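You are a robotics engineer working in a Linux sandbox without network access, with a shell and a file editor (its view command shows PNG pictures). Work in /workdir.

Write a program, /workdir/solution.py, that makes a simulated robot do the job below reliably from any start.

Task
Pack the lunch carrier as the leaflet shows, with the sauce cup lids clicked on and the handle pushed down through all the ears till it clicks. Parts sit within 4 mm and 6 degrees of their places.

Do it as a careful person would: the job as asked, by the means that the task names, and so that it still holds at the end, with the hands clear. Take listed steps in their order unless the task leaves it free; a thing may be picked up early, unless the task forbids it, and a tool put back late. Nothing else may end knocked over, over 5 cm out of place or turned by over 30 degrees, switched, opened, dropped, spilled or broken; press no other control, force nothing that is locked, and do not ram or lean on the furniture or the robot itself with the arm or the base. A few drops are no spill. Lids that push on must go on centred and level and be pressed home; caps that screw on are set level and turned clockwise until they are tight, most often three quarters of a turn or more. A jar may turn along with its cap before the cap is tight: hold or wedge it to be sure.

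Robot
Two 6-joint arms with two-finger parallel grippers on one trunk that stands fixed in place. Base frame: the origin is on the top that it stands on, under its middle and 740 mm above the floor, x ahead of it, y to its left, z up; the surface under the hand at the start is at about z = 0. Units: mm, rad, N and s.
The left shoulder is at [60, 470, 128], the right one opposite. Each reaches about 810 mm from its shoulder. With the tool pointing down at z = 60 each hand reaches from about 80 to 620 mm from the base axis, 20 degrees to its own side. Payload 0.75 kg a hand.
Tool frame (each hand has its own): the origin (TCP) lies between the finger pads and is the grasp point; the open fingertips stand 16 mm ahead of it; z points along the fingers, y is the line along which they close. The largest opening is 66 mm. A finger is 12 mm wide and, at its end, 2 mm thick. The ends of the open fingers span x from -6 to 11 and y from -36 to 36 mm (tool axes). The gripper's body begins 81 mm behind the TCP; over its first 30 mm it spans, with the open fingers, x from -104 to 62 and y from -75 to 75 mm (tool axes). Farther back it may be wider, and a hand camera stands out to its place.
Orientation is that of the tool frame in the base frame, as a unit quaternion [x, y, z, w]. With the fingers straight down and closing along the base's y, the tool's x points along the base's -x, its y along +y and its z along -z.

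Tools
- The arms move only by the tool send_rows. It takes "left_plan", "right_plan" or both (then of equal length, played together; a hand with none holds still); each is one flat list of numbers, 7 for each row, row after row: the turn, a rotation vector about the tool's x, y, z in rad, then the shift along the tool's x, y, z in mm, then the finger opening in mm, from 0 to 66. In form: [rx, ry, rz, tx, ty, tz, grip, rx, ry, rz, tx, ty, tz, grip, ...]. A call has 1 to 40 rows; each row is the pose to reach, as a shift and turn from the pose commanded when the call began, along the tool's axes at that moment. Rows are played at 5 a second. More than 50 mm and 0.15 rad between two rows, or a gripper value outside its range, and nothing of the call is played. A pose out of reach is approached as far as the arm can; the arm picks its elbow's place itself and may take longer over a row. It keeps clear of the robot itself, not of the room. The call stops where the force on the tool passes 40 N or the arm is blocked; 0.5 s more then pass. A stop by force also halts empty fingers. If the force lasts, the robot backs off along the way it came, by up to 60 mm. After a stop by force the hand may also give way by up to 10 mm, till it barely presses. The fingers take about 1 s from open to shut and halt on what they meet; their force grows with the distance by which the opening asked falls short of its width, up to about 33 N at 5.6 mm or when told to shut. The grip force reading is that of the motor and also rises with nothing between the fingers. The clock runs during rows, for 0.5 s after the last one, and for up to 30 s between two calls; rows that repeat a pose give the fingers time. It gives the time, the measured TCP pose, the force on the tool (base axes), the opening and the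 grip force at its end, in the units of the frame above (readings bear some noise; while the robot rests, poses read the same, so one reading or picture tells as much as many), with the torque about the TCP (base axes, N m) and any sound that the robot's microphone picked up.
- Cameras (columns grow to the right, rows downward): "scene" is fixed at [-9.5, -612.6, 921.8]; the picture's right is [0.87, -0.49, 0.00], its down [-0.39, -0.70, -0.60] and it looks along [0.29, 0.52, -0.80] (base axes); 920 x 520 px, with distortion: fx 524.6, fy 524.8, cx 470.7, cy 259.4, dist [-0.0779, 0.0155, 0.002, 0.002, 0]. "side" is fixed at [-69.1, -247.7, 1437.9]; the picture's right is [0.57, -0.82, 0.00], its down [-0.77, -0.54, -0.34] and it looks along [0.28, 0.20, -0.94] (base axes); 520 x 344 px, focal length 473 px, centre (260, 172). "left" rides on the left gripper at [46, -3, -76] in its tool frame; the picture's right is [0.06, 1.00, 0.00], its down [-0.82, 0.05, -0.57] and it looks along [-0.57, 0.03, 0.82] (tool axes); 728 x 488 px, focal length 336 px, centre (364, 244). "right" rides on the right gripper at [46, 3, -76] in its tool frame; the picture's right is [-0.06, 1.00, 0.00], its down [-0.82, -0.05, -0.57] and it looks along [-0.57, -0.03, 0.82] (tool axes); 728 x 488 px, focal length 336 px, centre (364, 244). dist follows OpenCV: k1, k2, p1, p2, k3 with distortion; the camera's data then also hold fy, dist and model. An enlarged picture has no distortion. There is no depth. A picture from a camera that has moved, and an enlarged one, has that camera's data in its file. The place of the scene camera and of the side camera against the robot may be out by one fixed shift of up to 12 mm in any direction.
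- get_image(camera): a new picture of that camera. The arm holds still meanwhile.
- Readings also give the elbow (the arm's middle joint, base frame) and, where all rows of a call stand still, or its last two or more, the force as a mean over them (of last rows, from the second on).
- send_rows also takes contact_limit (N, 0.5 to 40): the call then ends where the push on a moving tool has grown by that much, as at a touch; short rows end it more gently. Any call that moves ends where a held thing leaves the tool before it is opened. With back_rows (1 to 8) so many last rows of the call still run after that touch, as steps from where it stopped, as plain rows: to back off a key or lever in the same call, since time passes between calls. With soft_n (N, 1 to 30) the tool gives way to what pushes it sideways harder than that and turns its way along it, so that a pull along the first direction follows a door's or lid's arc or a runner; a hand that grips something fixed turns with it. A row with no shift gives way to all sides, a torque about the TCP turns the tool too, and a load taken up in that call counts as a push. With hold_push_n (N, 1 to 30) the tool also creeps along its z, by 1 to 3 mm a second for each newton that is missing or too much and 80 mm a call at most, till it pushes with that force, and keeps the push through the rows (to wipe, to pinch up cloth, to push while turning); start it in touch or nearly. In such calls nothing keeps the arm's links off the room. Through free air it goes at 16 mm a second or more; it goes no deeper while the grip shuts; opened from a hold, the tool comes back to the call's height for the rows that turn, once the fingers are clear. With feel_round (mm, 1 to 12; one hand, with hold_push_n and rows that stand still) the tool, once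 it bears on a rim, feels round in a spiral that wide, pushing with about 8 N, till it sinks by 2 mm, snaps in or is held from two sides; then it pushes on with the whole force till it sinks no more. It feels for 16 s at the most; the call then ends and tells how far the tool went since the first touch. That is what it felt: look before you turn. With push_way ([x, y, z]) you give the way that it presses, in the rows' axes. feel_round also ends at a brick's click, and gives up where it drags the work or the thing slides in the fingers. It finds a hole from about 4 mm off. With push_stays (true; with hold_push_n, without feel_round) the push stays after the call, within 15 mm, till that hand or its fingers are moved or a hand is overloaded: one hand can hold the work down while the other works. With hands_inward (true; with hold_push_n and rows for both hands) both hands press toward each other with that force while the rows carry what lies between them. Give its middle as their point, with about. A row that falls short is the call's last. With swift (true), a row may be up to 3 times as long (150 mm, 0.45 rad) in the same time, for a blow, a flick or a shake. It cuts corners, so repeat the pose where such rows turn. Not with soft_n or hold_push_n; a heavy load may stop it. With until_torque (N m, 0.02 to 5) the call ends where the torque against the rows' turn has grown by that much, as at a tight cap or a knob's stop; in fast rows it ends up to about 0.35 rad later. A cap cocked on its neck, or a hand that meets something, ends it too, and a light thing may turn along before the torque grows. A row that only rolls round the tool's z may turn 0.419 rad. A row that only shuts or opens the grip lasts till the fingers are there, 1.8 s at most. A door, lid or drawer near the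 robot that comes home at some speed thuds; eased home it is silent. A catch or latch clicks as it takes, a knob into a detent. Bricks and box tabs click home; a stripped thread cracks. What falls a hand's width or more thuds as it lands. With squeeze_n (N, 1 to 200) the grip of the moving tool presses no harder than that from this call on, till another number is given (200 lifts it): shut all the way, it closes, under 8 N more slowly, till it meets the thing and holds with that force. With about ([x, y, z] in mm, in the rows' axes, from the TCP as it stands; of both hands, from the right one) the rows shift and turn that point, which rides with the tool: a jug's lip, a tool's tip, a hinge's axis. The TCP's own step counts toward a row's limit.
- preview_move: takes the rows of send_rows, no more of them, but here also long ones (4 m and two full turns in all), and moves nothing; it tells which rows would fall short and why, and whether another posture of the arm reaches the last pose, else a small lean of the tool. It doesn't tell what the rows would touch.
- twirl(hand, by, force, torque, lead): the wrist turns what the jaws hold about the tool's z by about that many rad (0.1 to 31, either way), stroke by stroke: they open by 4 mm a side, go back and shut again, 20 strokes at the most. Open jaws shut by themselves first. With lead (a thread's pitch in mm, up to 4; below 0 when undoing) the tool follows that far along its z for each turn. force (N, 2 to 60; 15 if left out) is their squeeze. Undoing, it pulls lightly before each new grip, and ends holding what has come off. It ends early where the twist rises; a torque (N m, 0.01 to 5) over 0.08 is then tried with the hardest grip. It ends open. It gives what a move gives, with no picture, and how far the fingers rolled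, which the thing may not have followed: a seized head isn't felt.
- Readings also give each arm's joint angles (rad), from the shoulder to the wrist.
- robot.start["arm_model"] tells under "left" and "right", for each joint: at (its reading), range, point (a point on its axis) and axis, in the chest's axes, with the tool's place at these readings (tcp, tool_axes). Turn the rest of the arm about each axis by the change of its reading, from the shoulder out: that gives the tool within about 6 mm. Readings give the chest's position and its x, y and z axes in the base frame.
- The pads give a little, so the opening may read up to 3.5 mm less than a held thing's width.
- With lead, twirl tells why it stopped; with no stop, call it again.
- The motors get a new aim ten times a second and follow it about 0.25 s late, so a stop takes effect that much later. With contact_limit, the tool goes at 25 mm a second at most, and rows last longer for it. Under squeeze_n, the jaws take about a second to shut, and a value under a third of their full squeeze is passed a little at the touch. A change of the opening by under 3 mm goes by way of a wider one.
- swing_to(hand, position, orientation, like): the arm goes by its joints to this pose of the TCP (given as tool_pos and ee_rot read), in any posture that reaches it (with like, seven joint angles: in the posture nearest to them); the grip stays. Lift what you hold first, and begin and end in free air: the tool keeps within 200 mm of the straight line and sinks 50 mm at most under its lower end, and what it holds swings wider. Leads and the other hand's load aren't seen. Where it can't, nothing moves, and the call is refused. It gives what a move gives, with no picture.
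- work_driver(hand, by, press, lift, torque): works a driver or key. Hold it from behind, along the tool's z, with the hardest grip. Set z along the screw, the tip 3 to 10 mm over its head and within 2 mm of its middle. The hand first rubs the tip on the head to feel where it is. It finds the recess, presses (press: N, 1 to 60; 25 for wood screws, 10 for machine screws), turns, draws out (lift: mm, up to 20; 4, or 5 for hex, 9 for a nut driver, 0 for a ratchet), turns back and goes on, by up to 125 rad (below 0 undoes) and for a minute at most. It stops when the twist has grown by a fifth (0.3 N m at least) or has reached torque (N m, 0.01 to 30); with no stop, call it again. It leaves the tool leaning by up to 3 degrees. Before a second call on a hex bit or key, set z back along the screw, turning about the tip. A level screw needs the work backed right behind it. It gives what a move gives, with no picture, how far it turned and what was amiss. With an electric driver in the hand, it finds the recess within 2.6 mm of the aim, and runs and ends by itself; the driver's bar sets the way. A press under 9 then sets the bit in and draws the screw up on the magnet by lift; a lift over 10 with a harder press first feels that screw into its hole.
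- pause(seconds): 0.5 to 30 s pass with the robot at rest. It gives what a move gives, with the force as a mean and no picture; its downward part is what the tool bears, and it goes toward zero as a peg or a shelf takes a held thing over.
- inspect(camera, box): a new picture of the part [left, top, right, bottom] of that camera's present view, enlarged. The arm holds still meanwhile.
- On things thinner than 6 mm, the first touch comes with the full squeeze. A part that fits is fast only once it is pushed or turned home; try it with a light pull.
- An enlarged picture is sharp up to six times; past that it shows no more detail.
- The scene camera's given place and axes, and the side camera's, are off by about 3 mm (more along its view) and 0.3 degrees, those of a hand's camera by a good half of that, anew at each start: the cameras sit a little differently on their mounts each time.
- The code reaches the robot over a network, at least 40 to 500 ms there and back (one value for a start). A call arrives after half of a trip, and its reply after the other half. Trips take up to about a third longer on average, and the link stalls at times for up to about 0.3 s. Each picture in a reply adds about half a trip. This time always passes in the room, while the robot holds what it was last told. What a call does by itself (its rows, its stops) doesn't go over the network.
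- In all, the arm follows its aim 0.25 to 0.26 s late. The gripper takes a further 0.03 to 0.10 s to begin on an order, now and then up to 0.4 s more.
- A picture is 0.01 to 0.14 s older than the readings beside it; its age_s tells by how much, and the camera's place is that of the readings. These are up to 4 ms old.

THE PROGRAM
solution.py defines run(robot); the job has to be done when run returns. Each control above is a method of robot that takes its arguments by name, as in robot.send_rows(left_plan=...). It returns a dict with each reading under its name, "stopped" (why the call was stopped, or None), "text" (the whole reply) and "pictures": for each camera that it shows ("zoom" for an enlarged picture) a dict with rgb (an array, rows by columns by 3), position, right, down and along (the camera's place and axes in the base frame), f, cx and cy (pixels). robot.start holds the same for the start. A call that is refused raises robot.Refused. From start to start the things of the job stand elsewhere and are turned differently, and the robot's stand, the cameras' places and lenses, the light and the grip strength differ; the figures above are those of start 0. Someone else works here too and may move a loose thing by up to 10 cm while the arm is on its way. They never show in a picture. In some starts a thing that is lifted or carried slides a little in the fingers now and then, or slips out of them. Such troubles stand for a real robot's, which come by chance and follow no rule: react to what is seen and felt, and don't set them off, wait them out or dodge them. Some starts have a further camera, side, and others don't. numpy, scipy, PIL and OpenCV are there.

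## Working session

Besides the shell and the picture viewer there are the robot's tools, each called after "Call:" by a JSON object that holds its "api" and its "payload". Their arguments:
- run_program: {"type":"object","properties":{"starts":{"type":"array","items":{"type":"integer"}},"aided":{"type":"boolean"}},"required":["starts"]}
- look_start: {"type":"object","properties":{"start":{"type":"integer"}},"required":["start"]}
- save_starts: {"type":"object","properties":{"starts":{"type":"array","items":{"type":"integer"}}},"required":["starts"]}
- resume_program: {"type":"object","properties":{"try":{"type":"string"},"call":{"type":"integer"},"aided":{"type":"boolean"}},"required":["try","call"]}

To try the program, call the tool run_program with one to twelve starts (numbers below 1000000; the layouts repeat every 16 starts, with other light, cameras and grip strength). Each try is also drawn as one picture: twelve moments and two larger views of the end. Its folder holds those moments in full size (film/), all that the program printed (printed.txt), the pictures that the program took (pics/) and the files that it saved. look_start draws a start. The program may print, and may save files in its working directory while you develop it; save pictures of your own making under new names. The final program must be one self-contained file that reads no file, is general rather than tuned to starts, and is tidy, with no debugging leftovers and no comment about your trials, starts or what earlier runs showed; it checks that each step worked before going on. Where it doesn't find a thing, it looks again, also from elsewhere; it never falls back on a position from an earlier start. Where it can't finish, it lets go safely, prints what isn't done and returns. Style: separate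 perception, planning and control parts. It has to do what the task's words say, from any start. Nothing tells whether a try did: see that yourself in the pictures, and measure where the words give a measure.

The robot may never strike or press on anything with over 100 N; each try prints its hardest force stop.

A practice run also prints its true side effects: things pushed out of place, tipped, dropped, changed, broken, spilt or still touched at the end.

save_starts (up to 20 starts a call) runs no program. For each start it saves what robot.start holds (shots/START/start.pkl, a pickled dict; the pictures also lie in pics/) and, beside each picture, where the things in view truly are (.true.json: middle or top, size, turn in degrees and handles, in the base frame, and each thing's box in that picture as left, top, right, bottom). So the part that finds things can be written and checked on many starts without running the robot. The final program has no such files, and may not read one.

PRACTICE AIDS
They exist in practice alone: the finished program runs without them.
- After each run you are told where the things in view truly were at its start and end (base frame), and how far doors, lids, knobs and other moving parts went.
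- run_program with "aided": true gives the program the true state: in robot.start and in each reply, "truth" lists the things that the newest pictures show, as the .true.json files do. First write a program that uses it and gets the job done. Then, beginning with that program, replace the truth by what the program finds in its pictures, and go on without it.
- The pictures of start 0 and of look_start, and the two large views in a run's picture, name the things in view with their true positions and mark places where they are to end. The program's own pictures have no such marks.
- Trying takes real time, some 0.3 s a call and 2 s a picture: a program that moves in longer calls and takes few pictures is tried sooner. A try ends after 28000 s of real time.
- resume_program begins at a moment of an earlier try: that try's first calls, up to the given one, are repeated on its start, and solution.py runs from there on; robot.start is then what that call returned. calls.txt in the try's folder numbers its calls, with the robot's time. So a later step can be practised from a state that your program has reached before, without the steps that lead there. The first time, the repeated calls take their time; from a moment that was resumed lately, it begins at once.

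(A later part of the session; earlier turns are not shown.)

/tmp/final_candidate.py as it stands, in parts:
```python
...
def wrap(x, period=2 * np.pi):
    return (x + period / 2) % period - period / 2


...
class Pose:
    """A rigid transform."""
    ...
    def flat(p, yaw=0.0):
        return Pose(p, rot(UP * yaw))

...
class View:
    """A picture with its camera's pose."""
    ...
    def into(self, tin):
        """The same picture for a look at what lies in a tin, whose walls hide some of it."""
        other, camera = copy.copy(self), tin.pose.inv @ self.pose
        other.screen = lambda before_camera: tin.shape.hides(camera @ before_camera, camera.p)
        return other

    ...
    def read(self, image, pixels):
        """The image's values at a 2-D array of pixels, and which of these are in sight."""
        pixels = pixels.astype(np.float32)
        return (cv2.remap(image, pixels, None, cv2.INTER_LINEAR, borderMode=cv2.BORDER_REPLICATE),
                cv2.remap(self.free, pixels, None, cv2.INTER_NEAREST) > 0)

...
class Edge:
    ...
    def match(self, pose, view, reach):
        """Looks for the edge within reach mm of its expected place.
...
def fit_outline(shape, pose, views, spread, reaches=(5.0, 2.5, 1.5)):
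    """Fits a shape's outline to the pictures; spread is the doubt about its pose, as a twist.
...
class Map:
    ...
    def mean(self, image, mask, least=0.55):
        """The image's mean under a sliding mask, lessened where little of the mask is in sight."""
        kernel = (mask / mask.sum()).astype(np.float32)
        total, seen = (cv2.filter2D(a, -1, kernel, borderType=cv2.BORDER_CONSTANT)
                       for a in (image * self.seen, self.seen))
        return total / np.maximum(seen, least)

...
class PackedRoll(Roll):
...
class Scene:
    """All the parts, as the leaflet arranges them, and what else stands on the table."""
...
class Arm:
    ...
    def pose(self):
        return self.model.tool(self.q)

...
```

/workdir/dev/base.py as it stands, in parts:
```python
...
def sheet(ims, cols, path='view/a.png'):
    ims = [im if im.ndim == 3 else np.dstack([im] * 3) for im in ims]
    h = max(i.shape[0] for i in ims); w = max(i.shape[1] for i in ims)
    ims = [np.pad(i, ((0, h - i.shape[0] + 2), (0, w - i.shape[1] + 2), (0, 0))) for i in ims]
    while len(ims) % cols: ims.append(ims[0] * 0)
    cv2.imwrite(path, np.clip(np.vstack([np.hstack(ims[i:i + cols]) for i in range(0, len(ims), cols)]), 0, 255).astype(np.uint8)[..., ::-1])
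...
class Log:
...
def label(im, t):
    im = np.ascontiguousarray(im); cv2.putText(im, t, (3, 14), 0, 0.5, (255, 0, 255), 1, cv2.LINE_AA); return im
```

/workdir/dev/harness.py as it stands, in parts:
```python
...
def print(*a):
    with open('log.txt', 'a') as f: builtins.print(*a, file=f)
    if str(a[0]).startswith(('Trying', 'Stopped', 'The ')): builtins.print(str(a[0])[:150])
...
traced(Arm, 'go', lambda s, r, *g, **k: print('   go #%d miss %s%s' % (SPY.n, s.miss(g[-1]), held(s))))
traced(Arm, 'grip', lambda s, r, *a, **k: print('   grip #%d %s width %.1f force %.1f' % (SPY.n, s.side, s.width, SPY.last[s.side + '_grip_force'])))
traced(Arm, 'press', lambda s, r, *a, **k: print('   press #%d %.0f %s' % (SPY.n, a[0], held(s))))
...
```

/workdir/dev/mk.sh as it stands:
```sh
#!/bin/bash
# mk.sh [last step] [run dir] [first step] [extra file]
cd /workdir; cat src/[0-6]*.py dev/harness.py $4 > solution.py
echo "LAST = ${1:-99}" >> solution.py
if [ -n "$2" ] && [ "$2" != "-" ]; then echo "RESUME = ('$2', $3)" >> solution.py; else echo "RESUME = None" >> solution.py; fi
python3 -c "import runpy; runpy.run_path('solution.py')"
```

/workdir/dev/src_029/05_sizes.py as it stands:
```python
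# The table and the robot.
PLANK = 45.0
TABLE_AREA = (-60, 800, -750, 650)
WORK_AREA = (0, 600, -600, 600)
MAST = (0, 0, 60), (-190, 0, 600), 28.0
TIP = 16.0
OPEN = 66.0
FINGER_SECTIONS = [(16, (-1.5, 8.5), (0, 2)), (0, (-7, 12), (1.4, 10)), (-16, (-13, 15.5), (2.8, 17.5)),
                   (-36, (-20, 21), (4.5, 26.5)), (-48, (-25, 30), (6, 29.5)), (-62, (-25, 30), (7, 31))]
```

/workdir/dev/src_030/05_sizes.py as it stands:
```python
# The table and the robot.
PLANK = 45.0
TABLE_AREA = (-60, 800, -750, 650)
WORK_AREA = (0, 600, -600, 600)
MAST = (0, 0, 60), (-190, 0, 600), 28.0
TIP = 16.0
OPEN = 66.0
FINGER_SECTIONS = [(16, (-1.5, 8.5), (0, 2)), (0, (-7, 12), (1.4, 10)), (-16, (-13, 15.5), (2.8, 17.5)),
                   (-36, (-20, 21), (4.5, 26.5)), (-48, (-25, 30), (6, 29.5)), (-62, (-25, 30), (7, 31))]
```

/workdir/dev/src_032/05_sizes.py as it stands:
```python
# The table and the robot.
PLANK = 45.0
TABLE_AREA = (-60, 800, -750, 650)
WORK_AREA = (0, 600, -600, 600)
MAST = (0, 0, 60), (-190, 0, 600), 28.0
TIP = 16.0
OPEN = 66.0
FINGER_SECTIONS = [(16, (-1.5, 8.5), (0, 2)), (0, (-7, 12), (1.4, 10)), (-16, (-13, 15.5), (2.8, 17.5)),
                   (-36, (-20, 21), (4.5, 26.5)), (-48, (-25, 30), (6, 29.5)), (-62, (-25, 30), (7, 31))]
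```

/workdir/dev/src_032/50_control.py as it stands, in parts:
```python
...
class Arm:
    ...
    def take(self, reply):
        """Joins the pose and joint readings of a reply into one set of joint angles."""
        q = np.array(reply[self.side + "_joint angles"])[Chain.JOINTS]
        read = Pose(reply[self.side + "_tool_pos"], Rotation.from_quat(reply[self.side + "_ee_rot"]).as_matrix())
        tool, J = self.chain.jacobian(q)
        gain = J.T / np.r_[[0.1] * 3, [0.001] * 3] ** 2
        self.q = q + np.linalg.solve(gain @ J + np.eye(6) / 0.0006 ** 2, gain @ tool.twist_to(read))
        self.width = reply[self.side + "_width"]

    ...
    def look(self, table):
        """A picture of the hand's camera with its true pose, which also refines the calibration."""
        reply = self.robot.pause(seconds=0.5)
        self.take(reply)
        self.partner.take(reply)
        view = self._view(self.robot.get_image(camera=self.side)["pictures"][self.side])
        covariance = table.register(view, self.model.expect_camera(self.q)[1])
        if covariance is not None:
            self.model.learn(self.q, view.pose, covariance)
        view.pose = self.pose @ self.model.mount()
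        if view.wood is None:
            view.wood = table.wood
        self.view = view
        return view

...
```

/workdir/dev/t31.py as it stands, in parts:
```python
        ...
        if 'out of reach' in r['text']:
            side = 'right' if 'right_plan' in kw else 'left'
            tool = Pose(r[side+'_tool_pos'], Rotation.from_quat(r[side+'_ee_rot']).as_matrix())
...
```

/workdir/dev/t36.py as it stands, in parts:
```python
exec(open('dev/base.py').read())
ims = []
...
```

View /workdir/view/a.png

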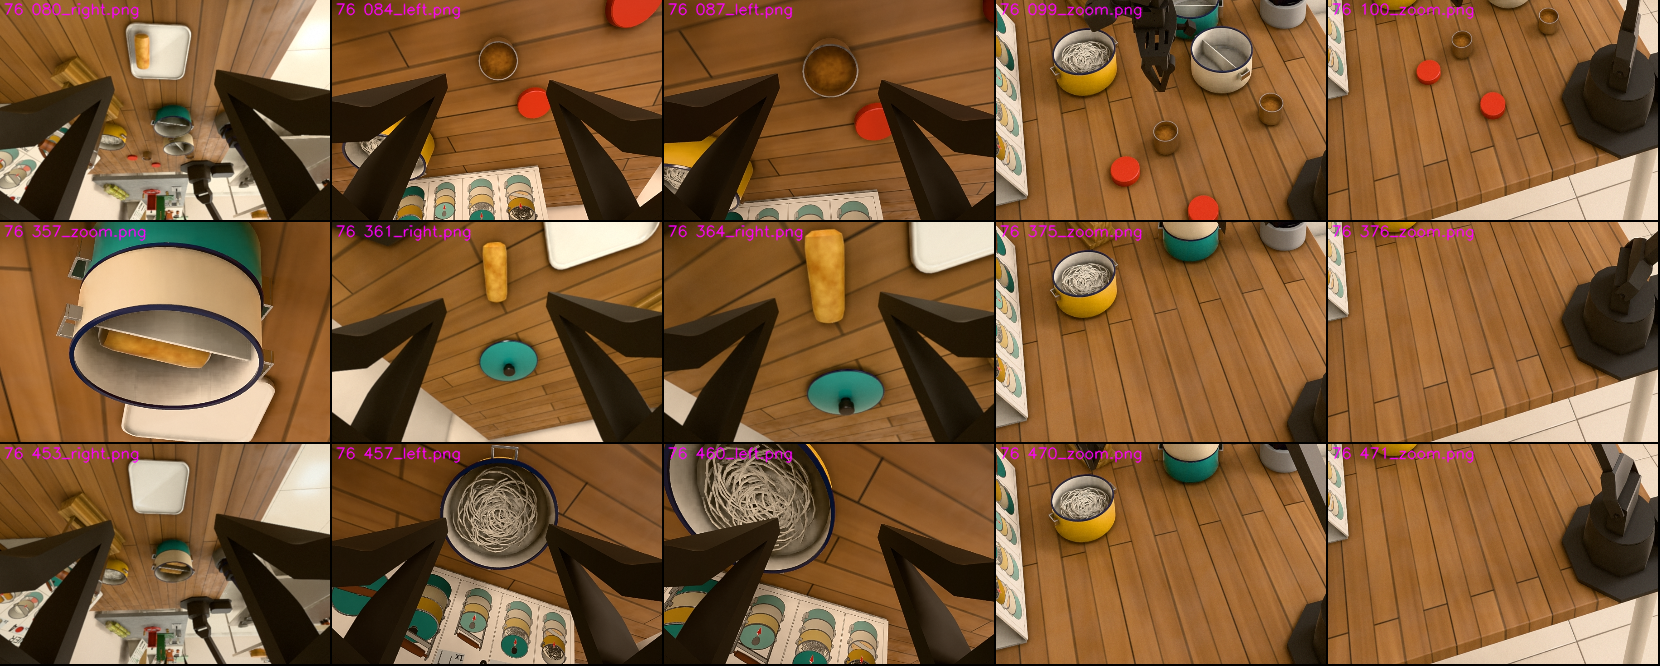

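```bash
cd /workdir && cat > dev/t37.py <<'E'
exec(open('dev/base.py').read())
ims = []
for a in sys.argv[2:]:
    if '_' in a: s = a; continue
    f = glob.glob('runs/%s/pics/%03d_*.png' % (s.replace('_', '_start'), int(a)))[0]
    ims.append(label(cv2.resize(cv2.imread(f)[..., ::-1], (300, 200), interpolation=cv2.INTER_AREA), s[4:] + ' ' + a))
sheet(ims, int(sys.argv[1]))
E
for s in 74 76; do ls runs/033_start$s/pics | grep png | sed 's/.png//;s/_left/L/;s/_right/R/;s/_zoom/z/' | awk '$1+0>200 && $1+0<320' | tr '\n' ' '; echo; done
python3 dev/t37.py 6 033_42027 314 315 322 330 335 342 343 351 359 360 368 376 377 390 391 398 406 407 419 420 430 437 450 451 461 470 482 490 491 033_97025 305 314 322
```

```text
202L 205L 215L 216z 221L 222z 233L 234z 237L 240L 249L 250z 253L 254z 261R 264L 265z 268L 271R 274R 285R 286z 290R 291z 297R 298z 301R 306R 313R 314z 318R 319z 
204L 207L 216L 217z 223L 224z 229L 230z 234L 235z 239L 240z 252L 253z 257L 260L 269L 270z 274L 275z 281L 282z 286L 289L 299L 300z 303L 304z 310R 313L 314z 318L 
```

View /workdir/view/a.png

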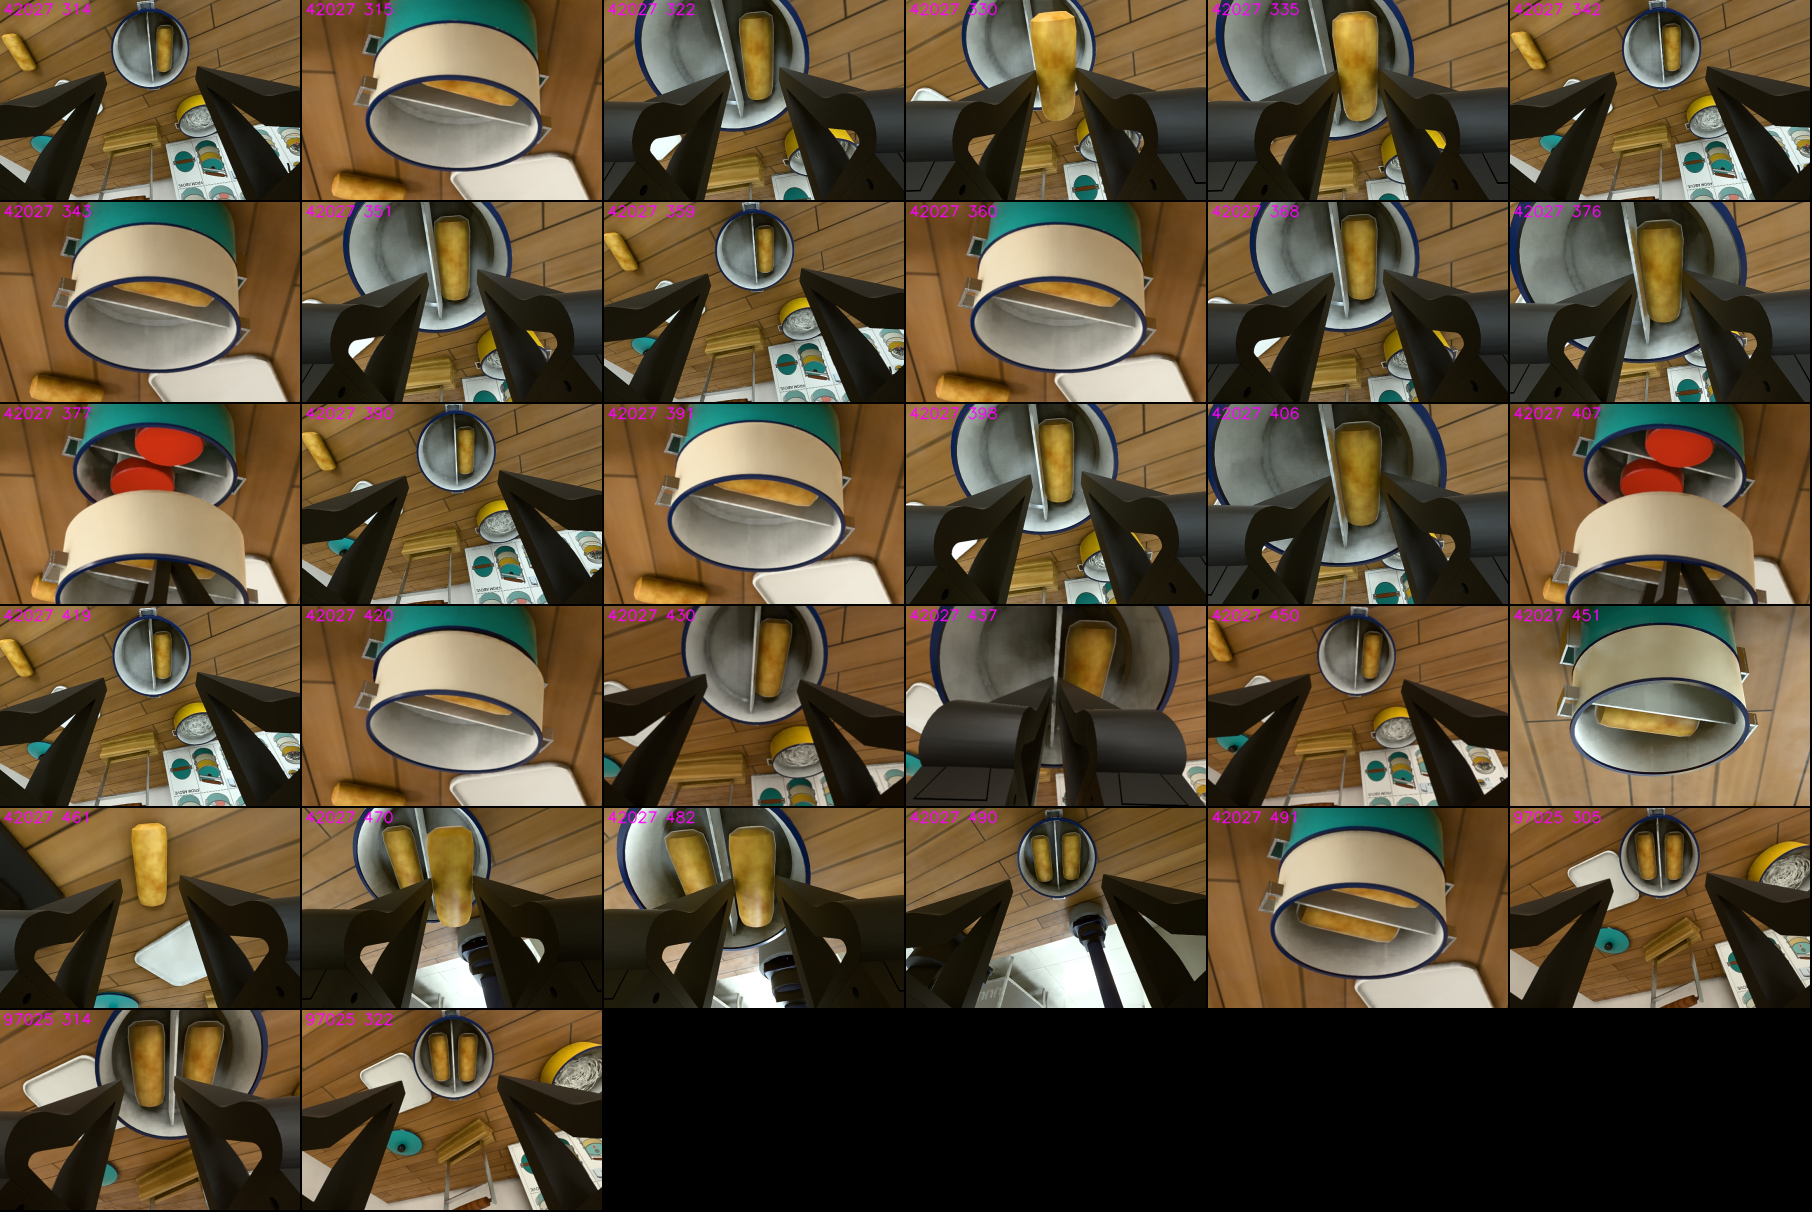

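```bash
cd /workdir && dev/mk.sh 8 && echo ok
```

```text
ok
```

Call:
{"api": "run_program", "payload": {"starts": [42027,97025], "aided": true}}

```text
start 42027: the program ran to its end; ended at 657 s after 374 calls; force stops 0; side effects: none; picture: runs/034_start42027/film.png
truly, at the start (base frame, mm): teal tin middle [224.0, -47.0, 26.0], turned 86.0 degrees; cream tin middle [125.0, 151.0, 26.0], turned 38.0 degrees; yellow tin middle [433.0, 53.0, 26.0], turned -95.0 degrees; tin lid middle [384.0, -466.0, 17.0], turned 59.0 degrees; sauce cup middle [308.0, 148.0, 16.0], turned 49.0 degrees; spring roll middle [110.0, -262.0, 13.0], turned -19.0 degrees; sauce cup middle [286.0, 415.0, 16.0], turned 162.0 degrees; spring roll middle [257.0, -235.0, 17.0], turned 162.0 degrees; sauce cup lid middle [141.0, 327.0, 6.0], turned 55.0 degrees; sauce cup lid middle [428.0, 277.0, 6.0], turned 45.0 degrees; carrier handle middle [457.0, -171.0, 107.0], turned -95.0 degrees; square dish middle [274.0, -265.0, 4.0], turned -69.0 degrees; leaflet middle [655.0, 118.0, 133.0], turned -95.0 degrees
truly, at the end (base frame, mm): teal tin middle [200.0, 0.0, 26.0], turned -17.0 degrees; cream tin middle [200.0, -1.0, 72.0], turned -17.0 degrees; yellow tin middle [433.0, 53.0, 26.0], turned -95.0 degrees; tin lid middle [384.0, -466.0, 17.0], turned 59.0 degrees; sauce cup middle [210.0, 26.0, 23.0], turned -14.0 degrees; spring roll middle [193.0, -25.0, 66.0], turned -16.0 degrees; sauce cup middle [192.0, -28.0, 23.0], turned 89.0 degrees; spring roll middle [207.0, 21.0, 66.0], turned 162.0 degrees; sauce cup lid middle [192.0, -28.0, 36.0], turned 20.0 degrees; sauce cup lid middle [210.0, 26.0, 36.0], turned -31.0 degrees; carrier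 handle middle [457.0, -171.0, 107.0], turned -95.0 degrees; square dish middle [274.0, -265.0, 4.0], turned -69.0 degrees; handle holder middle [460.0, -171.0, 25.0], turned -95.0 degrees
Trying again: the sauce cup is not to be seen
Trying again: stopped in row 12 (left hand): the held thing left the tool; the commanded pose is now the measured one
sur 1 2 rec sur 2 3 rec sur 3 4 5 6 7 8 | calls 374 real 815

start 97025: the program ran to its end; ended at 489 s after 273 calls; force stops 0; side effects: none; picture: runs/034_start97025/film.png
truly, at the start (base frame, mm): teal tin middle [278.0, 42.0, 26.0], turned -99.0 degrees; cream tin middle [198.0, 241.0, 26.0], turned 113.0 degrees; yellow tin middle [372.0, 230.0, 26.0], turned 97.0 degrees; tin lid middle [429.0, -245.0, 17.0], turned 5.0 degrees; sauce cup middle [444.0, 401.0, 16.0], turned -25.0 degrees; spring roll middle [176.0, -303.0, 13.0], turned -54.0 degrees; sauce cup middle [516.0, 321.0, 16.0], turned 67.0 degrees; spring roll middle [118.0, -79.0, 13.0], turned 0.0 degrees; sauce cup lid middle [272.0, 392.0, 6.0], turned -132.0 degrees; sauce cup lid middle [407.0, 524.0, 6.0], turned -51.0 degrees; carrier handle middle [489.0, -66.0, 107.0], turned -67.0 degrees; leaflet middle [666.0, 274.0, 133.0], turned -88.0 degrees
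truly, at the end (base frame, mm): teal tin middle [232.0, 5.0, 26.0], turned -19.0 degrees; cream tin middle [232.0, 5.0, 72.0], turned 161.0 degrees; yellow tin middle [372.0, 230.0, 26.0], turned 97.0 degrees; tin lid middle [429.0, -245.0, 17.0], turned 5.0 degrees; sauce cup middle [242.0, 31.0, 23.0], turned -120.0 degrees; spring roll middle [225.0, -17.0, 66.0], turned 161.0 degrees; sauce cup middle [222.0, -23.0, 23.0], turned 107.0 degrees; spring roll middle [240.0, 25.0, 66.0], turned 160.0 degrees; sauce cup lid middle [242.0, 31.0, 36.0], turned 134.0 degrees; sauce cup lid middle [222.0, -23.0, 36.0], turned -176.0 degrees; carrier handle middle [489.0, -66.0, 107.0], turned -67.0 degrees; square dish middle [257.0, -145.0, 4.0], turned -90.0 degrees; handle holder middle [491.0, -65.0, 25.0], turned -67.0 degrees
sur 1 2 3 4 5 6 7 8 | calls 273 real 636
```

```bash
cd /workdir && cat dev/rolls.py | cut -c1-200 | head -20; for d in runs/034_* runs/029_start5[35]; do echo $d; awk '/^STEP 7/{f=1} /^STEP 9/{f=0} f' $d/log.txt | grep -E "^STEP|TRUE|SEEN" | sed -E 's/(teal|cream) tin[^;]*;//g; s/sauce cup[^;]*;?//g; s/spring roll//g' | tr -s ' ' | cut -c1-130; done; awk '/^STEP 7/{f=1} /^STEP 8/{f=0} f' runs/034_start42027/log.txt | grep -v "TRUE\|SEEN" | cut -c1-140
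```

```text
import sys,glob,re
name=sys.argv[2] if len(sys.argv)>2 else 'spring roll'
for d in sorted(glob.glob('runs/%s*'%sys.argv[1])):
    print(d); step=None
    for l in open(d+'/log.txt'):
        if l.startswith('STEP'): step=l.split(' after')[0][5:]; call=l.split('call ')[1].split()[0]
        if step and (step.endswith(name) or step=='recover') and l.startswith(('  TRUE','  SEEN')):
            x=[p.strip().replace(name,'') for p in l[7:].split(';') if p.strip().startswith(name+' [')]
            if x and (step!='recover' or last): print('  ',step[:3],call,l[2:6],' | '.join(x))
            if l.startswith('  SEEN'): last=step!='recover'
        elif l.startswith('  SEEN'): last=False
runs/034_start42027
STEP 7 after call 316 t=554 cpu 37
 TRUE [ 0.3 23.1 66. ] yaw -1 tilt 0; 
 SEEN [ 0.6 23.9 53.3] yaw -0.8
STEP 8 after call 346 t=609 cpu 39
 TRUE [ 0.3 -25. 66. ] yaw 1 tilt 0; [ 0.3 23.1 66. ] yaw -1 tilt 0; 
 SEEN [ 0.6 23.8 53.3] yaw -1.3; [ 0.6 -24. 53.3] yaw 0.0
runs/034_start97025
STEP 7 after call 210 t=369 cpu 26
 TRUE [ -1.1 -21.5 66. ] yaw -1 tilt 0; 
 SEEN [ 1.3 22.4 53.3] yaw -1.2
STEP 8 after call 241 t=432 cpu 27
 TRUE [-0.5 23.1 66. ] yaw 0 tilt 0; [ -1.1 -21.5 66. ] yaw -1 tilt 0; 
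 SEEN [ 1.2 22.5 53.3] yaw -1.6; [ 0.4 -22.8 53.3] yaw -0.6
runs/029_start53
STEP 7 after call 307 t=602 cpu 33
 TRUE [ 5.9 23.7 66. ] yaw 0 tilt 0; 
 SEEN [ 4.8 23.9 53.3] yaw -1.3
STEP 7 after call 338 t=661 cpu 34
 TRUE [ 0.2 24.7 66. ] yaw -1 tilt 0; 
 SEEN [ 0.2 25.3 53.3] yaw -2.2
STEP 8 after call 364 t=702 cpu 35
 TRUE [ -0.2 -24.7 66. ] yaw -1 tilt 0; [ 0.2 24.7 66. ] yaw -1 tilt 0; 
 SEEN [ 0.1 25.2 53.3] yaw -2.1; [ -0.7 -23.7 53.3] yaw -1.2
runs/029_start55
STEP 7 after call 249 t=411 cpu 27
 TRUE [ 1.5 -25.9 66. ] yaw -1 tilt 0; 
 SEEN [-1.8 25.8 53.3] yaw -1.6
STEP 8 after call 287 t=478 cpu 28
 TRUE [ 1.5 -25.9 66. ] yaw -1 tilt 0; [ 0.7 22.5 66. ] yaw 0 tilt 0; 
 SEEN [-1.8 25.7 53.3] yaw -1.7; [ -0.8 -23. 53.3] yaw 0.5
STEP 7 spring roll after call 316 t=554 cpu 37
   fit134 Roll v1 share 0.77 moved [ 0.3 -0.6 -0. ] [ 0.   0.  -0.2] -> [ 256.9 -237.3    4. ]
   fit135 Roll v1 share 0.96 moved [ 0.8 -0.5 -2.9] [ 0.  -0.4 -0.5] -> [ 257.7 -237.8    1.1]
   go #323 miss [0.5 1.2 1. ]
   fit136 Roll v1 share 0.70 moved [-0.1 -0.1 -0. ] [ 0.   0.  -0.7] -> [ 256.7 -237.5    4. ]
   fit137 Roll v1 share 0.87 moved [ 0.7 -0.3 -2. ] [-0.4 -0.8  0.1] -> [ 257.4 -237.7    2. ]
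   fit138 Roll v2 share 0.77 moved [ 0.  -0.2 -0. ] [ 0.   0.  -0.4] -> [ 256.8 -237.7    4. ]
   fit139 Roll v2 share 0.91 moved [ 0.8 -0.1 -2.3] [-0.3 -0.8  0.5] -> [ 257.5 -237.8    1.7]
   grip #326 right width 42.1 force 0.1
   go #327 miss [0.6 1.  0.4]
   go #328 miss [ 0.   0.4 -0.6]
   grip #329 right width 29.9 force 10.0
   go #330 miss [ 1.   0.5 -0.9] held [ 122.8 -230.5    4.8] yaw -2.1 tilt [0.3 0.4] F [-1.6, 0.7, -6.1] 
   fit140 Roll v2 share 0.70 moved [ 0.2 -0.   0.1] [-0.  -0.1 -0. ] -> [ 1.8 -0.  26.7]
   fit141 Roll v2 share 0.77 moved [ 0.2 -0.2  0.1] [-0.  -0.5 -0. ] -> [ 1.8 -0.2 26.7]
   fit142 Roll v2 share 0.78 moved [ 0.2 -0.3  0.1] [-0.  -0.6  0.1] -> [ 1.8 -0.3 26.7]
   fit143 Tin v2 share 0.99 moved [-0.2  0.7 -0. ] [ 0.   0.  -0.1] -> [199.5  -3.8  46.3]
   go #335 miss [-0.5  0.   0.1] held [-0.5 -0.1 48.1] yaw 0.1 tilt [0.1 0.1] F [-0.2, 0.9, 3.5] 
   go #336 miss [-0.2 -0.3 -0.4] held [-0.2 -0.4 22.4] yaw 0.2 tilt [0.1 0. ] F [0.5, 1.9, 2.5] 
   fit144 PackedRoll v2 share 0.60 moved [ 0.  -0.   0.1] [-0.  -0.1 -0. ] -> [ 1.9 -0.2 26.8]
   fit145 PackedRoll v2 share 0.70 moved [ 0.5 -0.2 -0.1] [-0.  -1.7 -0.1] -> [ 2.3 -0.4 26.6]
   fit146 PackedRoll v2 share 0.78 moved [ 0.5 -0.3 -0.2] [-0.  -2.  -0.3] -> [ 2.3 -0.6 26.5]
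   go #340 miss [ 0.5 -0.5 -0.8] held [ 0.1 -1.4 12.9] yaw 0.6 tilt [-2.   0.6] F [-1.2, -2.1, 1.0] 
   grip #341 right width 33.8 force 0.1
   go #342 miss [ 0.5  0.4 -4.5]
   fit147 Tin v2 share 0.96 moved [-0.  -0.  -0.1] [-0.2 -0.1  0.2] -> [199.4  -3.8  46.2]
   fit148 Tin v2 share 0.95 moved [-0.1  0.1 -0. ] [-0.  -0.   0.2] -> [199.4  -3.7  46.3]
   fit149 PackedRoll v2 share 0.70 moved [ 0.9  1.1 -0. ] [ 0.   0.  -1.3] -> [206.8  19.   53.3]
```

```bash
cd /workdir && python3 - <<'E'
exec(open('dev/base.py').read())
f = lambda n: cv2.imread(glob.glob('runs/033_start42027/pics/%03d_*.png' % n)[0])[..., ::-1]
sheet([label(f(n)[0:400, 190:560], str(n)) for n in (368, 376, 398, 406)] + [label(f(n)[288:, 190:560], str(n)) for n in (377, 407)], 4)
im = cv2.imread('view/a.png'); cv2.imwrite('view/a.png', im[:604])
E
grep -n "DIVIDER\|FLOOR\|RIM" src/05_sizes.py src/30_parts.py | head -4; for d in runs/0[12]*/log.txt; do grep -A4 "grip #.* width 3[34]\.[0-9] force 0" $d | grep "grip #.*force \([5-9]\|1[0-9]\)\." | awk '$5>25 && $5<36 {printf "%s ", $5}'; done
```

```text
src/30_parts.py:231:    RIM, BEAD, FLOOR, PITCH, DIVIDER, EAR = 59.25, 1.75, 7.0, 46.3, 36.5, 42.0
src/30_parts.py:251:        behind = (way > 0) & (way < 1) & (points[..., 2] + way * (eye[2] - points[..., 2]) < self.DIVIDER + 1)
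src/30_parts.py:261:            wall = Edge.strokes([[(-53, 0, self.DIVIDER), (53, 0, self.DIVIDER)]], "light", 40, line=1.0, least=0.03)
src/30_parts.py:266:        return [Edge.circle(self.RIM, 50.9, "light", swell=-self.BEAD)] + self.marks(eye)
29.8 30.0 29.8 30.0 30.0 30.0 30.0 
```

View /workdir/view/a.png

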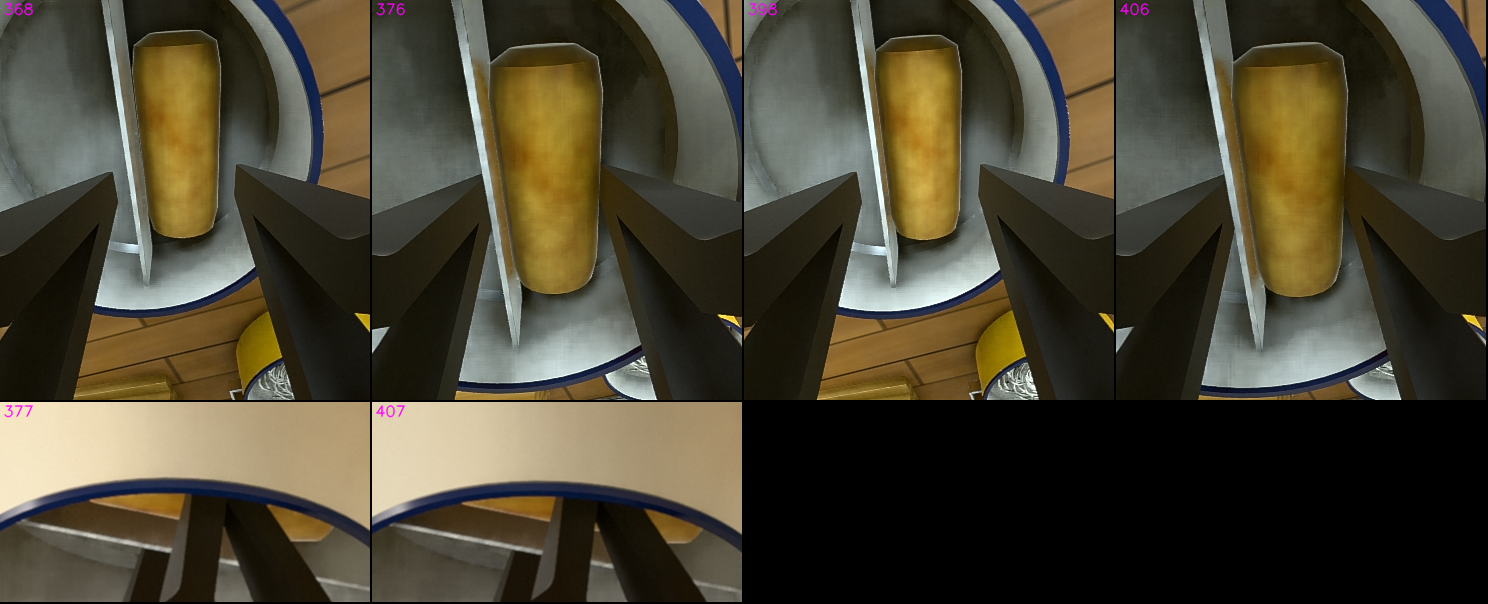

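```bash
cd /workdir && cat > dev/t38.py <<'E'
exec(open('dev/base.py').read()); import json
def load(run, n):
    f = glob.glob('runs/%s/pics/%03d_*.png' % (run, n))[0]; d = json.load(open(f[:-4] + '.json')); d['rgb'] = cv2.imread(f)[..., ::-1].copy(); return View(d)
for run, L, ns, at, yaw in (('033_start42027', '034_42027', (276, 281, 285, 314, 318, 322, 342, 346, 351, 359, 363, 368, 390, 394, 419, 490), (201, 6), -19), ('033_start97025', '034_97025', (275, 305, 309, 314, 322), (232, 9), -19)):
    L = Log(L); wood = [v['wood'] for v in L.views if v['p'][1] < 100 and v['p'][2] < 400 and v['f'][0] < 400][-1]
    for n in ns:
        v = load(run, n); v.wood = wood; sc = Scene(); tin = sc.tins[1]
        tin.pose, sh = max((fit_outline(tin.shape, Pose.flat((at[0] + dx, at[1] + dy, 46.3), np.radians(yaw)), [v], (15, 15, 6, .04, .04, .1), (16, 8, 5, 2.5, 1.5))[:2] for dx in (-16, 0, 16) for dy in (-16, 0, 16)), key=lambda r: r[1])
        out = []
        for y in (21, -21):
            p, s, _ = fit_outline(PackedRoll(), tin.pose @ Pose((0, y, 7)), [v.into(tin)], (4, 4, 1e-3, 1e-4, 1e-4, .06)); r = tin.pose.inv @ p
            if s > .3: out.append('%s yaw %.1f (%.2f)' % (r.p[:2].round(1), np.degrees(r.yaw), s))
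        print(run[9:], n, 'tin %.2f tilt %.1f' % (sh, np.degrees(tin.pose.tilt)), *out)
E
python3 dev/t38.py; cat > dev/t39.py <<'E'
import re, glob, numpy as np
R = []
for d in sorted(glob.glob('runs/02[459]_*/log.txt') + glob.glob('runs/034*/log.txt')):
    for blk in open(d).read().split('STEP ')[1:]:
        if not re.match('[78] spring', blk) or 'TROUBLE' in blk: continue
        k = int(blk[0]) - 7; h = re.findall(r'held \[(.*?)\] yaw (\S+) tilt \[(.*?)\]', blk); s = re.findall(r'spring roll \[(.*?)\]', blk.split('SEEN')[1])
        f = lambda t: np.array(t.split(), float); sg = 1 - 2 * k
        R.append([f(h[-2][0])[1] * sg, f(h[-1][0])[1] * sg, f(h[-1][0])[2], abs(f(s[k])[1]) - 24, f(h[-1][0])[0], f(s[k])[0]])
R = np.array(R); print(len(R), 'pre y, release y, release z, seen y, release x, seen x\n', R.mean(0).round(2), '\n', R.std(0).round(2)); print(np.sort(R[:, 3]).round(1)); print(np.sort(abs(R[:, 5])).round(1)[-8:], np.sort(abs(R[:, 1]))[-8:])
E
python3 dev/t39.py
```

```text
42027 276 tin 0.91 tilt 4.3
42027 281 tin 0.83 tilt 4.6
42027 285 tin 0.71 tilt 4.5
42027 314 tin 0.87 tilt 4.0 [ 2.4 22.6] yaw -4.1 (0.60)
42027 318 tin 0.87 tilt 4.7 [ 2.4 22.5] yaw -4.2 (0.64)
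42027 322 tin 0.79 tilt 4.7 [ 1.7 22.8] yaw -3.8 (0.50)
42027 342 tin 0.92 tilt 4.5 [ 0.6 17.7] yaw -1.0 (0.80)
42027 346 tin 0.88 tilt 4.6 [ 0.4 17.1] yaw -0.5 (0.88)
42027 351 tin 0.78 tilt 4.6 [ 0.2 17.7] yaw -0.8 (0.69)
42027 359 tin 0.91 tilt 4.3 [ 0.4 17.6] yaw -0.9 (0.80)
42027 363 tin 0.88 tilt 4.6 [ 0.4 17.2] yaw -0.4 (0.90)
42027 368 tin 0.78 tilt 4.6 [-0.3 17.7] yaw -0.5 (0.77)
42027 390 tin 0.92 tilt 4.4 [ 0.3 16.4] yaw -0.8 (0.67)
42027 394 tin 0.86 tilt 4.6 [ 0.4 15.4] yaw -0.1 (0.89)
42027 419 tin 0.88 tilt 3.7 [-0.1 16.2] yaw 0.1 (0.96)
42027 490 tin 0.94 tilt 4.5 [-1.6 25.3] yaw -0.7 (0.67) [ -1.2 -24.3] yaw -1.4 (0.70)
97025 275 tin 0.90 tilt 2.1 [ 1.6 24.2] yaw 0.6 (0.60)
97025 305 tin 0.91 tilt 2.2 [ 1.6 24.1] yaw 0.6 (0.54) [ -1.7 -21.6] yaw -0.9 (0.51)
97025 309 tin 0.89 tilt 1.7 [ 1.4 24.3] yaw 0.5 (0.56) [ -1.8 -21.6] yaw -0.3 (0.57)
97025 314 tin 0.75 tilt 1.8 [ 0.6 24.5] yaw -0.3 (0.37) [ -1.  -21.8] yaw 0.0 (0.51)
97025 322 tin 0.90 tilt 2.2 [ 1.8 23.8] yaw 0.2 (0.61) [ -1.7 -21.8] yaw -0.8 (0.59)Traceback (most recent call last):
  File "/workdir/dev/t39.py", line 8, in <module>
    R.append([f(h[-2][0])[1] * sg, f(h[-1][0])[1] * sg, f(h[-1][0])[2], abs(f(s[k])[1]) - 24, f(h[-1][0])[0], f(s[k])[0]])
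                                                                              ~^^^
IndexError: list index out of range
```

```bash
cd /workdir && sed -i 's/^        f = lambda t/        if len(s) <= k: continue\n        f = lambda t/' dev/t39.py && python3 dev/t39.py; python3 - <<'E'
exec(open('dev/base.py').read())
f = lambda n: cv2.imread(glob.glob('runs/033_start42027/pics/%03d_*.png' % n)[0])[..., ::-1]
sheet([label(cv2.resize(f(n)[0:360, 190:560], (277, 270), interpolation=cv2.INTER_AREA), str(n)) for n in (263, 269, 281, 285, 296, 302, 306, 322, 330, 335, 427, 430)], 6)
E
```

```text
65 pre y, release y, release z, seen y, release x, seen x
 [ 0.06  0.16 10.92 -0.18  0.08  0.1 ] 
 [0.41 0.96 1.88 0.93 0.69 1.79]
[-2.3 -1.7 -1.7 -1.6 -1.6 -1.3 -1.2 -1.2 -1.2 -1.  -1.  -1.  -0.9 -0.9
 -0.8 -0.8 -0.7 -0.6 -0.6 -0.6 -0.6 -0.5 -0.5 -0.5 -0.5 -0.5 -0.5 -0.4
 -0.4 -0.4 -0.3 -0.3 -0.3 -0.3 -0.3 -0.3 -0.3 -0.2 -0.1 -0.1 -0.1 -0.1
  0.   0.   0.1  0.1  0.2  0.2  0.4  0.5  0.5  0.5  0.5  0.7  0.7  0.8
  1.   1.   1.1  1.2  1.3  1.4  1.7  1.8  2.8]
[3.2 3.7 3.8 4.1 4.3 4.7 4.7 4.8] [1.4 1.7 1.8 1.9 1.9 2.4 2.5 3.4]
```

View /workdir/view/a.png

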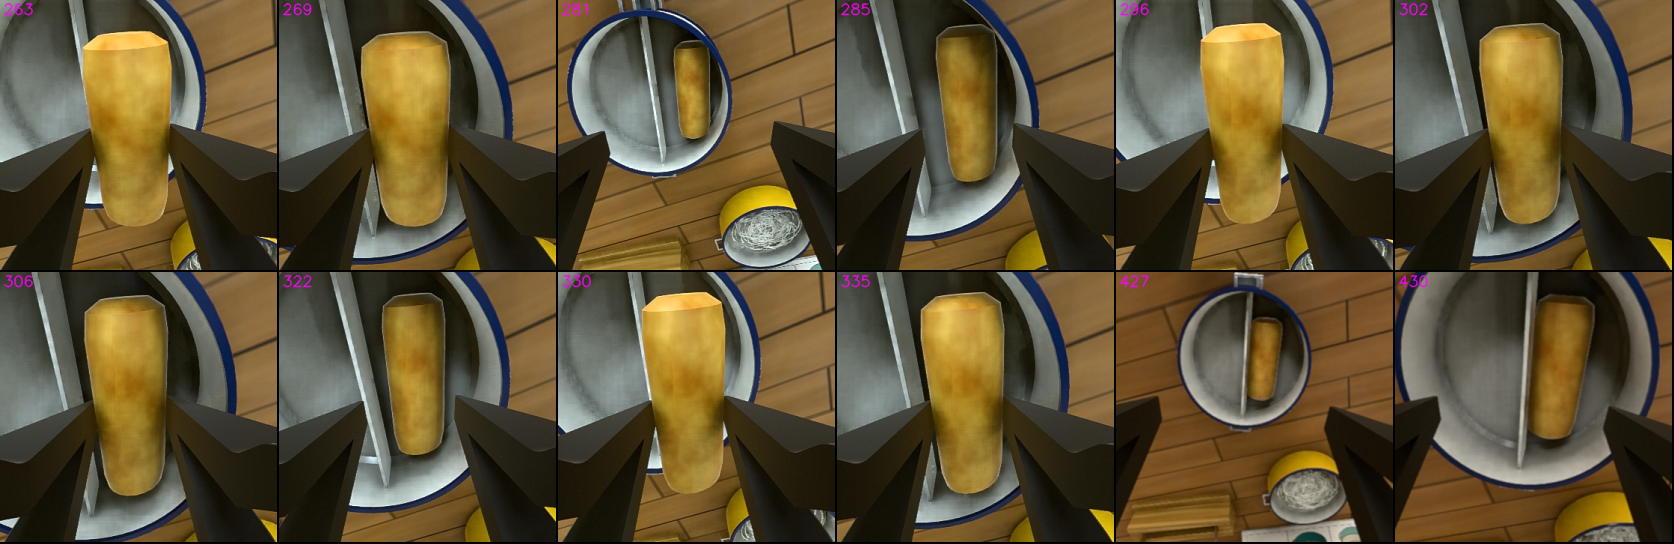

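```bash
cd /workdir && cat >> dev/t39.py <<'E'
for r, m in zip(R, M):
    if np.hypot(r[3], r[5]) > 2.5: print(m, r)
T = np.array([m[2] for m in M]); dx = R[:, 5] - R[:, 4]; dy = R[:, 3] - R[:, 1]
print('corr dx~tilt', np.corrcoef(dx, T[:, 0])[0, 1].round(2), 'dy~tilt', np.corrcoef(dy * [1 - 2 * m[1] for m in M], T[:, 1])[0, 1].round(2), '|dx|~z', np.corrcoef(abs(dx), R[:, 2])[0, 1].round(2), 'y~release y', np.corrcoef(R[:, 3], R[:, 1])[0, 1].round(2))
for lo, hi in ((0, 9), (9, 11), (11, 12), (12, 20)):
    i = (R[:, 2] >= lo) & (R[:, 2] < hi); print(lo, hi, i.sum(), np.sqrt((dx[i] ** 2).mean()).round(2), np.sqrt((dy[i] ** 2).mean()).round(2))
E
sed -i 's/^R = \[\]/R = []; M = []/; s/^        R.append(\(.*\)$/        M.append((d[5:-8], k, f(h[-1][2]).tolist())); R.append(\1/' dev/t39.py; python3 dev/t39.py | tail -n +10
```

```text
('024_start23', 0, [0.1, 0.3]) [-0.  -0.5 12.6  2.8  0.7  4.1]
('024_start35', 0, [0.1, 0.1]) [ 0.1  0.3 10.8 -0.3 -0.8  4.7]
('024_start39', 0, [-5.7, 0.6]) [-0.2 -0.7 11.4 -0.4  0.1 -3.7]
('025_start42', 0, [-0.2, -0.2]) [ 0.3  0.9 13.3 -2.3 -0.1 -3.8]
('025_start48', 0, [-1.7, -0.2]) [-0.7 -0.2 11.9 -0.5 -0.2 -4.3]
('025_start48', 0, [0.2, -0.3]) [ 0.3  1.3  7.4  0.2  0.5 -4.7]
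('025_start500001', 0, [0.2, 0.3]) [ 0.1 -0.7 11.7  0.5  0.1  3.2]
('029_start53', 0, [0.1, -0.2]) [ 0.3  0.4 12.9 -0.1 -0.8  4.8]
('029_start55', 0, [-1.5, -0.1]) [ 0.2  0.3 11.9  1.8 -0.9 -1.8]
corr dx~tilt 0.26 dy~tilt 0.66 |dx|~z -0.01 y~release y -0.25
0 9 11 2.02 1.87
9 11 15 2.11 1.73
11 12 22 1.68 1.11
12 20 17 2.02 1.57
```

```bash
cd /workdir && cat > dev/t40.py <<'E'
exec(open('dev/base.py').read()); import re
rows = []
for d in sorted(glob.glob('runs/02[459]_*/log.txt') + glob.glob('runs/034*/log.txt')):
    log = pickle.load(open(d[:-3] + 'pkl', 'rb'))['log']; by = {n: (name, kw, r) for n, name, kw, r in log}
    for blk in open(d).read().split('STEP ')[1:]:
        if not re.match('[78] spring', blk) or 'TROUBLE' in blk or 'spring roll [' not in blk: continue
        n = int(re.findall(r'grip #(\d+)', blk)[-1])
        def tr(ns):
            for m in ns:
                T = by[m][2].get('truth') if by[m][0] == 'get_image' else None
                if T: return T
        A, B = tr(range(n, 0, -1)), tr(range(n, n + 20))
        tin = lambda T: next(Pose.flat(t['centre'], wrap(np.radians(t['yaw']), np.pi)) for t in T if t['name'] == 'cream tin')
        a = max((t for t in A if t['name'] == 'spring roll'), key=lambda t: t['centre'][2]); b = min((t for t in B if t['name'] == 'spring roll'), key=lambda t: np.hypot(*np.subtract(t['centre'], a['centre'])[:2]))
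        pa, pb = tin(A).inv @ a['centre'], tin(B).inv @ b['centre']
        r0, r1 = by[n - 1][2], by[n][2]; s = 'right' if 'right_plan' in by[n][1] else 'left'
        yaw = np.degrees(Pose((0,0,0), Rotation.from_quat(r0[s+'_ee_rot']).as_matrix()).yaw)
        rows.append((np.hypot(*(pb - pa)[:2]), '%-15s k%s side %+d hand %4.0f move %s tilt %3d->%3d w %.1f->%.1f F %.0f tcp %s' % (d[5:-8], blk[0], np.sign(pa[1]), yaw, (pb - pa)[:2].round(1), a['tilt'], b['tilt'], r0[s + '_width'], r1[s + '_width'], r0[s + '_grip_force'], np.subtract(r1[s + '_tool_pos'], r0[s + '_tool_pos']).round(1)), blk[0], np.sign(pa[1]), abs(yaw) < 90))
rows.sort(key=lambda r: -r[0])
for r in rows[:14]: print(r[1])
import collections; G = collections.defaultdict(list)
for r in rows: G[r[2], int(r[3]), bool(r[4])].append(r[0])
for k in sorted(G): print(k, np.round(G[k], 1))
E
python3 dev/t40.py
```

```text
024_start23     k7 side +1 hand  -19 move [4.4 2.6] tilt   0->  0 w 29.8->33.9 F 10 tcp [-0.5 -1.  -1.8]
025_start48     k7 side +1 hand  -27 move [-4.6 -2. ] tilt   0->  0 w 30.0->33.7 F 10 tcp [-0.1 -0.5 -2.2]
029_start53     k7 side +1 hand  -24 move [ 4.5 -0.4] tilt   2->  0 w 29.6->33.6 F 10 tcp [-0.4  0.1 -0.4]
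025_start42     k7 side +1 hand  -21 move [-3.2 -3.1] tilt   1->  0 w 29.9->33.8 F 10 tcp [-0.5 -0.2 -0.4]
025_start48     k7 side +1 hand  -27 move [-3.1 -0.3] tilt   2->  0 w 30.0->34.0 F 8 tcp [-0.6 -0.6 -1.3]
024_start35     k7 side +1 hand  -19 move [2.9 0.9] tilt   1->  0 w 29.7->33.7 F 10 tcp [-0.2 -1.  -1.7]
024_start40     k7 side +1 hand  -26 move [ 1.2 -2.8] tilt   1->  0 w 29.9->33.7 F 10 tcp [0.1 1.  0.1]
024_start39     k7 side +1 hand  164 move [-2.9 -0.8] tilt   0->  0 w 29.7->33.9 F 10 tcp [-0.2 -0.1 -0.3]
029_start55     k7 side +1 hand  160 move [-2.5  1.2] tilt   1->  0 w 29.9->33.9 F 10 tcp [ 0.  -0.4 -1.1]
024_start34     k7 side +1 hand  -18 move [-2.6  0.4] tilt   0->  0 w 29.8->33.8 F 9 tcp [ 0.3 -0.7 -2.5]
025_start41     k7 side +1 hand  160 move [-0.2 -2.2] tilt   1->  0 w 29.6->33.5 F 10 tcp [-0.1 -0.6  0. ]
034_start97025  k7 side +1 hand  158 move [-0.3 -2.2] tilt   1->  0 w 29.9->33.8 F 9 tcp [0.1 0.1 0. ]
025_start43     k8 side -1 hand  160 move [ 1.6 -1.6] tilt   0->  0 w 29.7->33.9 F 10 tcp [-0.5  0.1 -0.2]
025_start700002 k7 side +1 hand  -18 move [-1.6 -1.5] tilt   2->  0 w 29.9->33.8 F 10 tcp [ 0.  -0.2 -0.4]
('7', 1, False) [3.  2.8 2.2 2.2 1.4 1.2 1.  1.  1.  1. ]
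('7', 1, True) [5.1 5.  4.5 4.5 3.2 3.  3.  2.7 2.2 2.2 2.  2.  2.  1.4 1.4 1.  1.  1.  1.  1.  0.9 0.4 0.  0.  0.  0.  0. ]
('8', -1, False) [2.2 1.  1.  0.  0.  0.  0.  0.  0. ]
('8', -1, True) [1.4 1.4 1.  1.  1.  1.  1.  1.  1.  1.  1.  1.  1.  1.  0.  0.  0.  0.  0. ]
```

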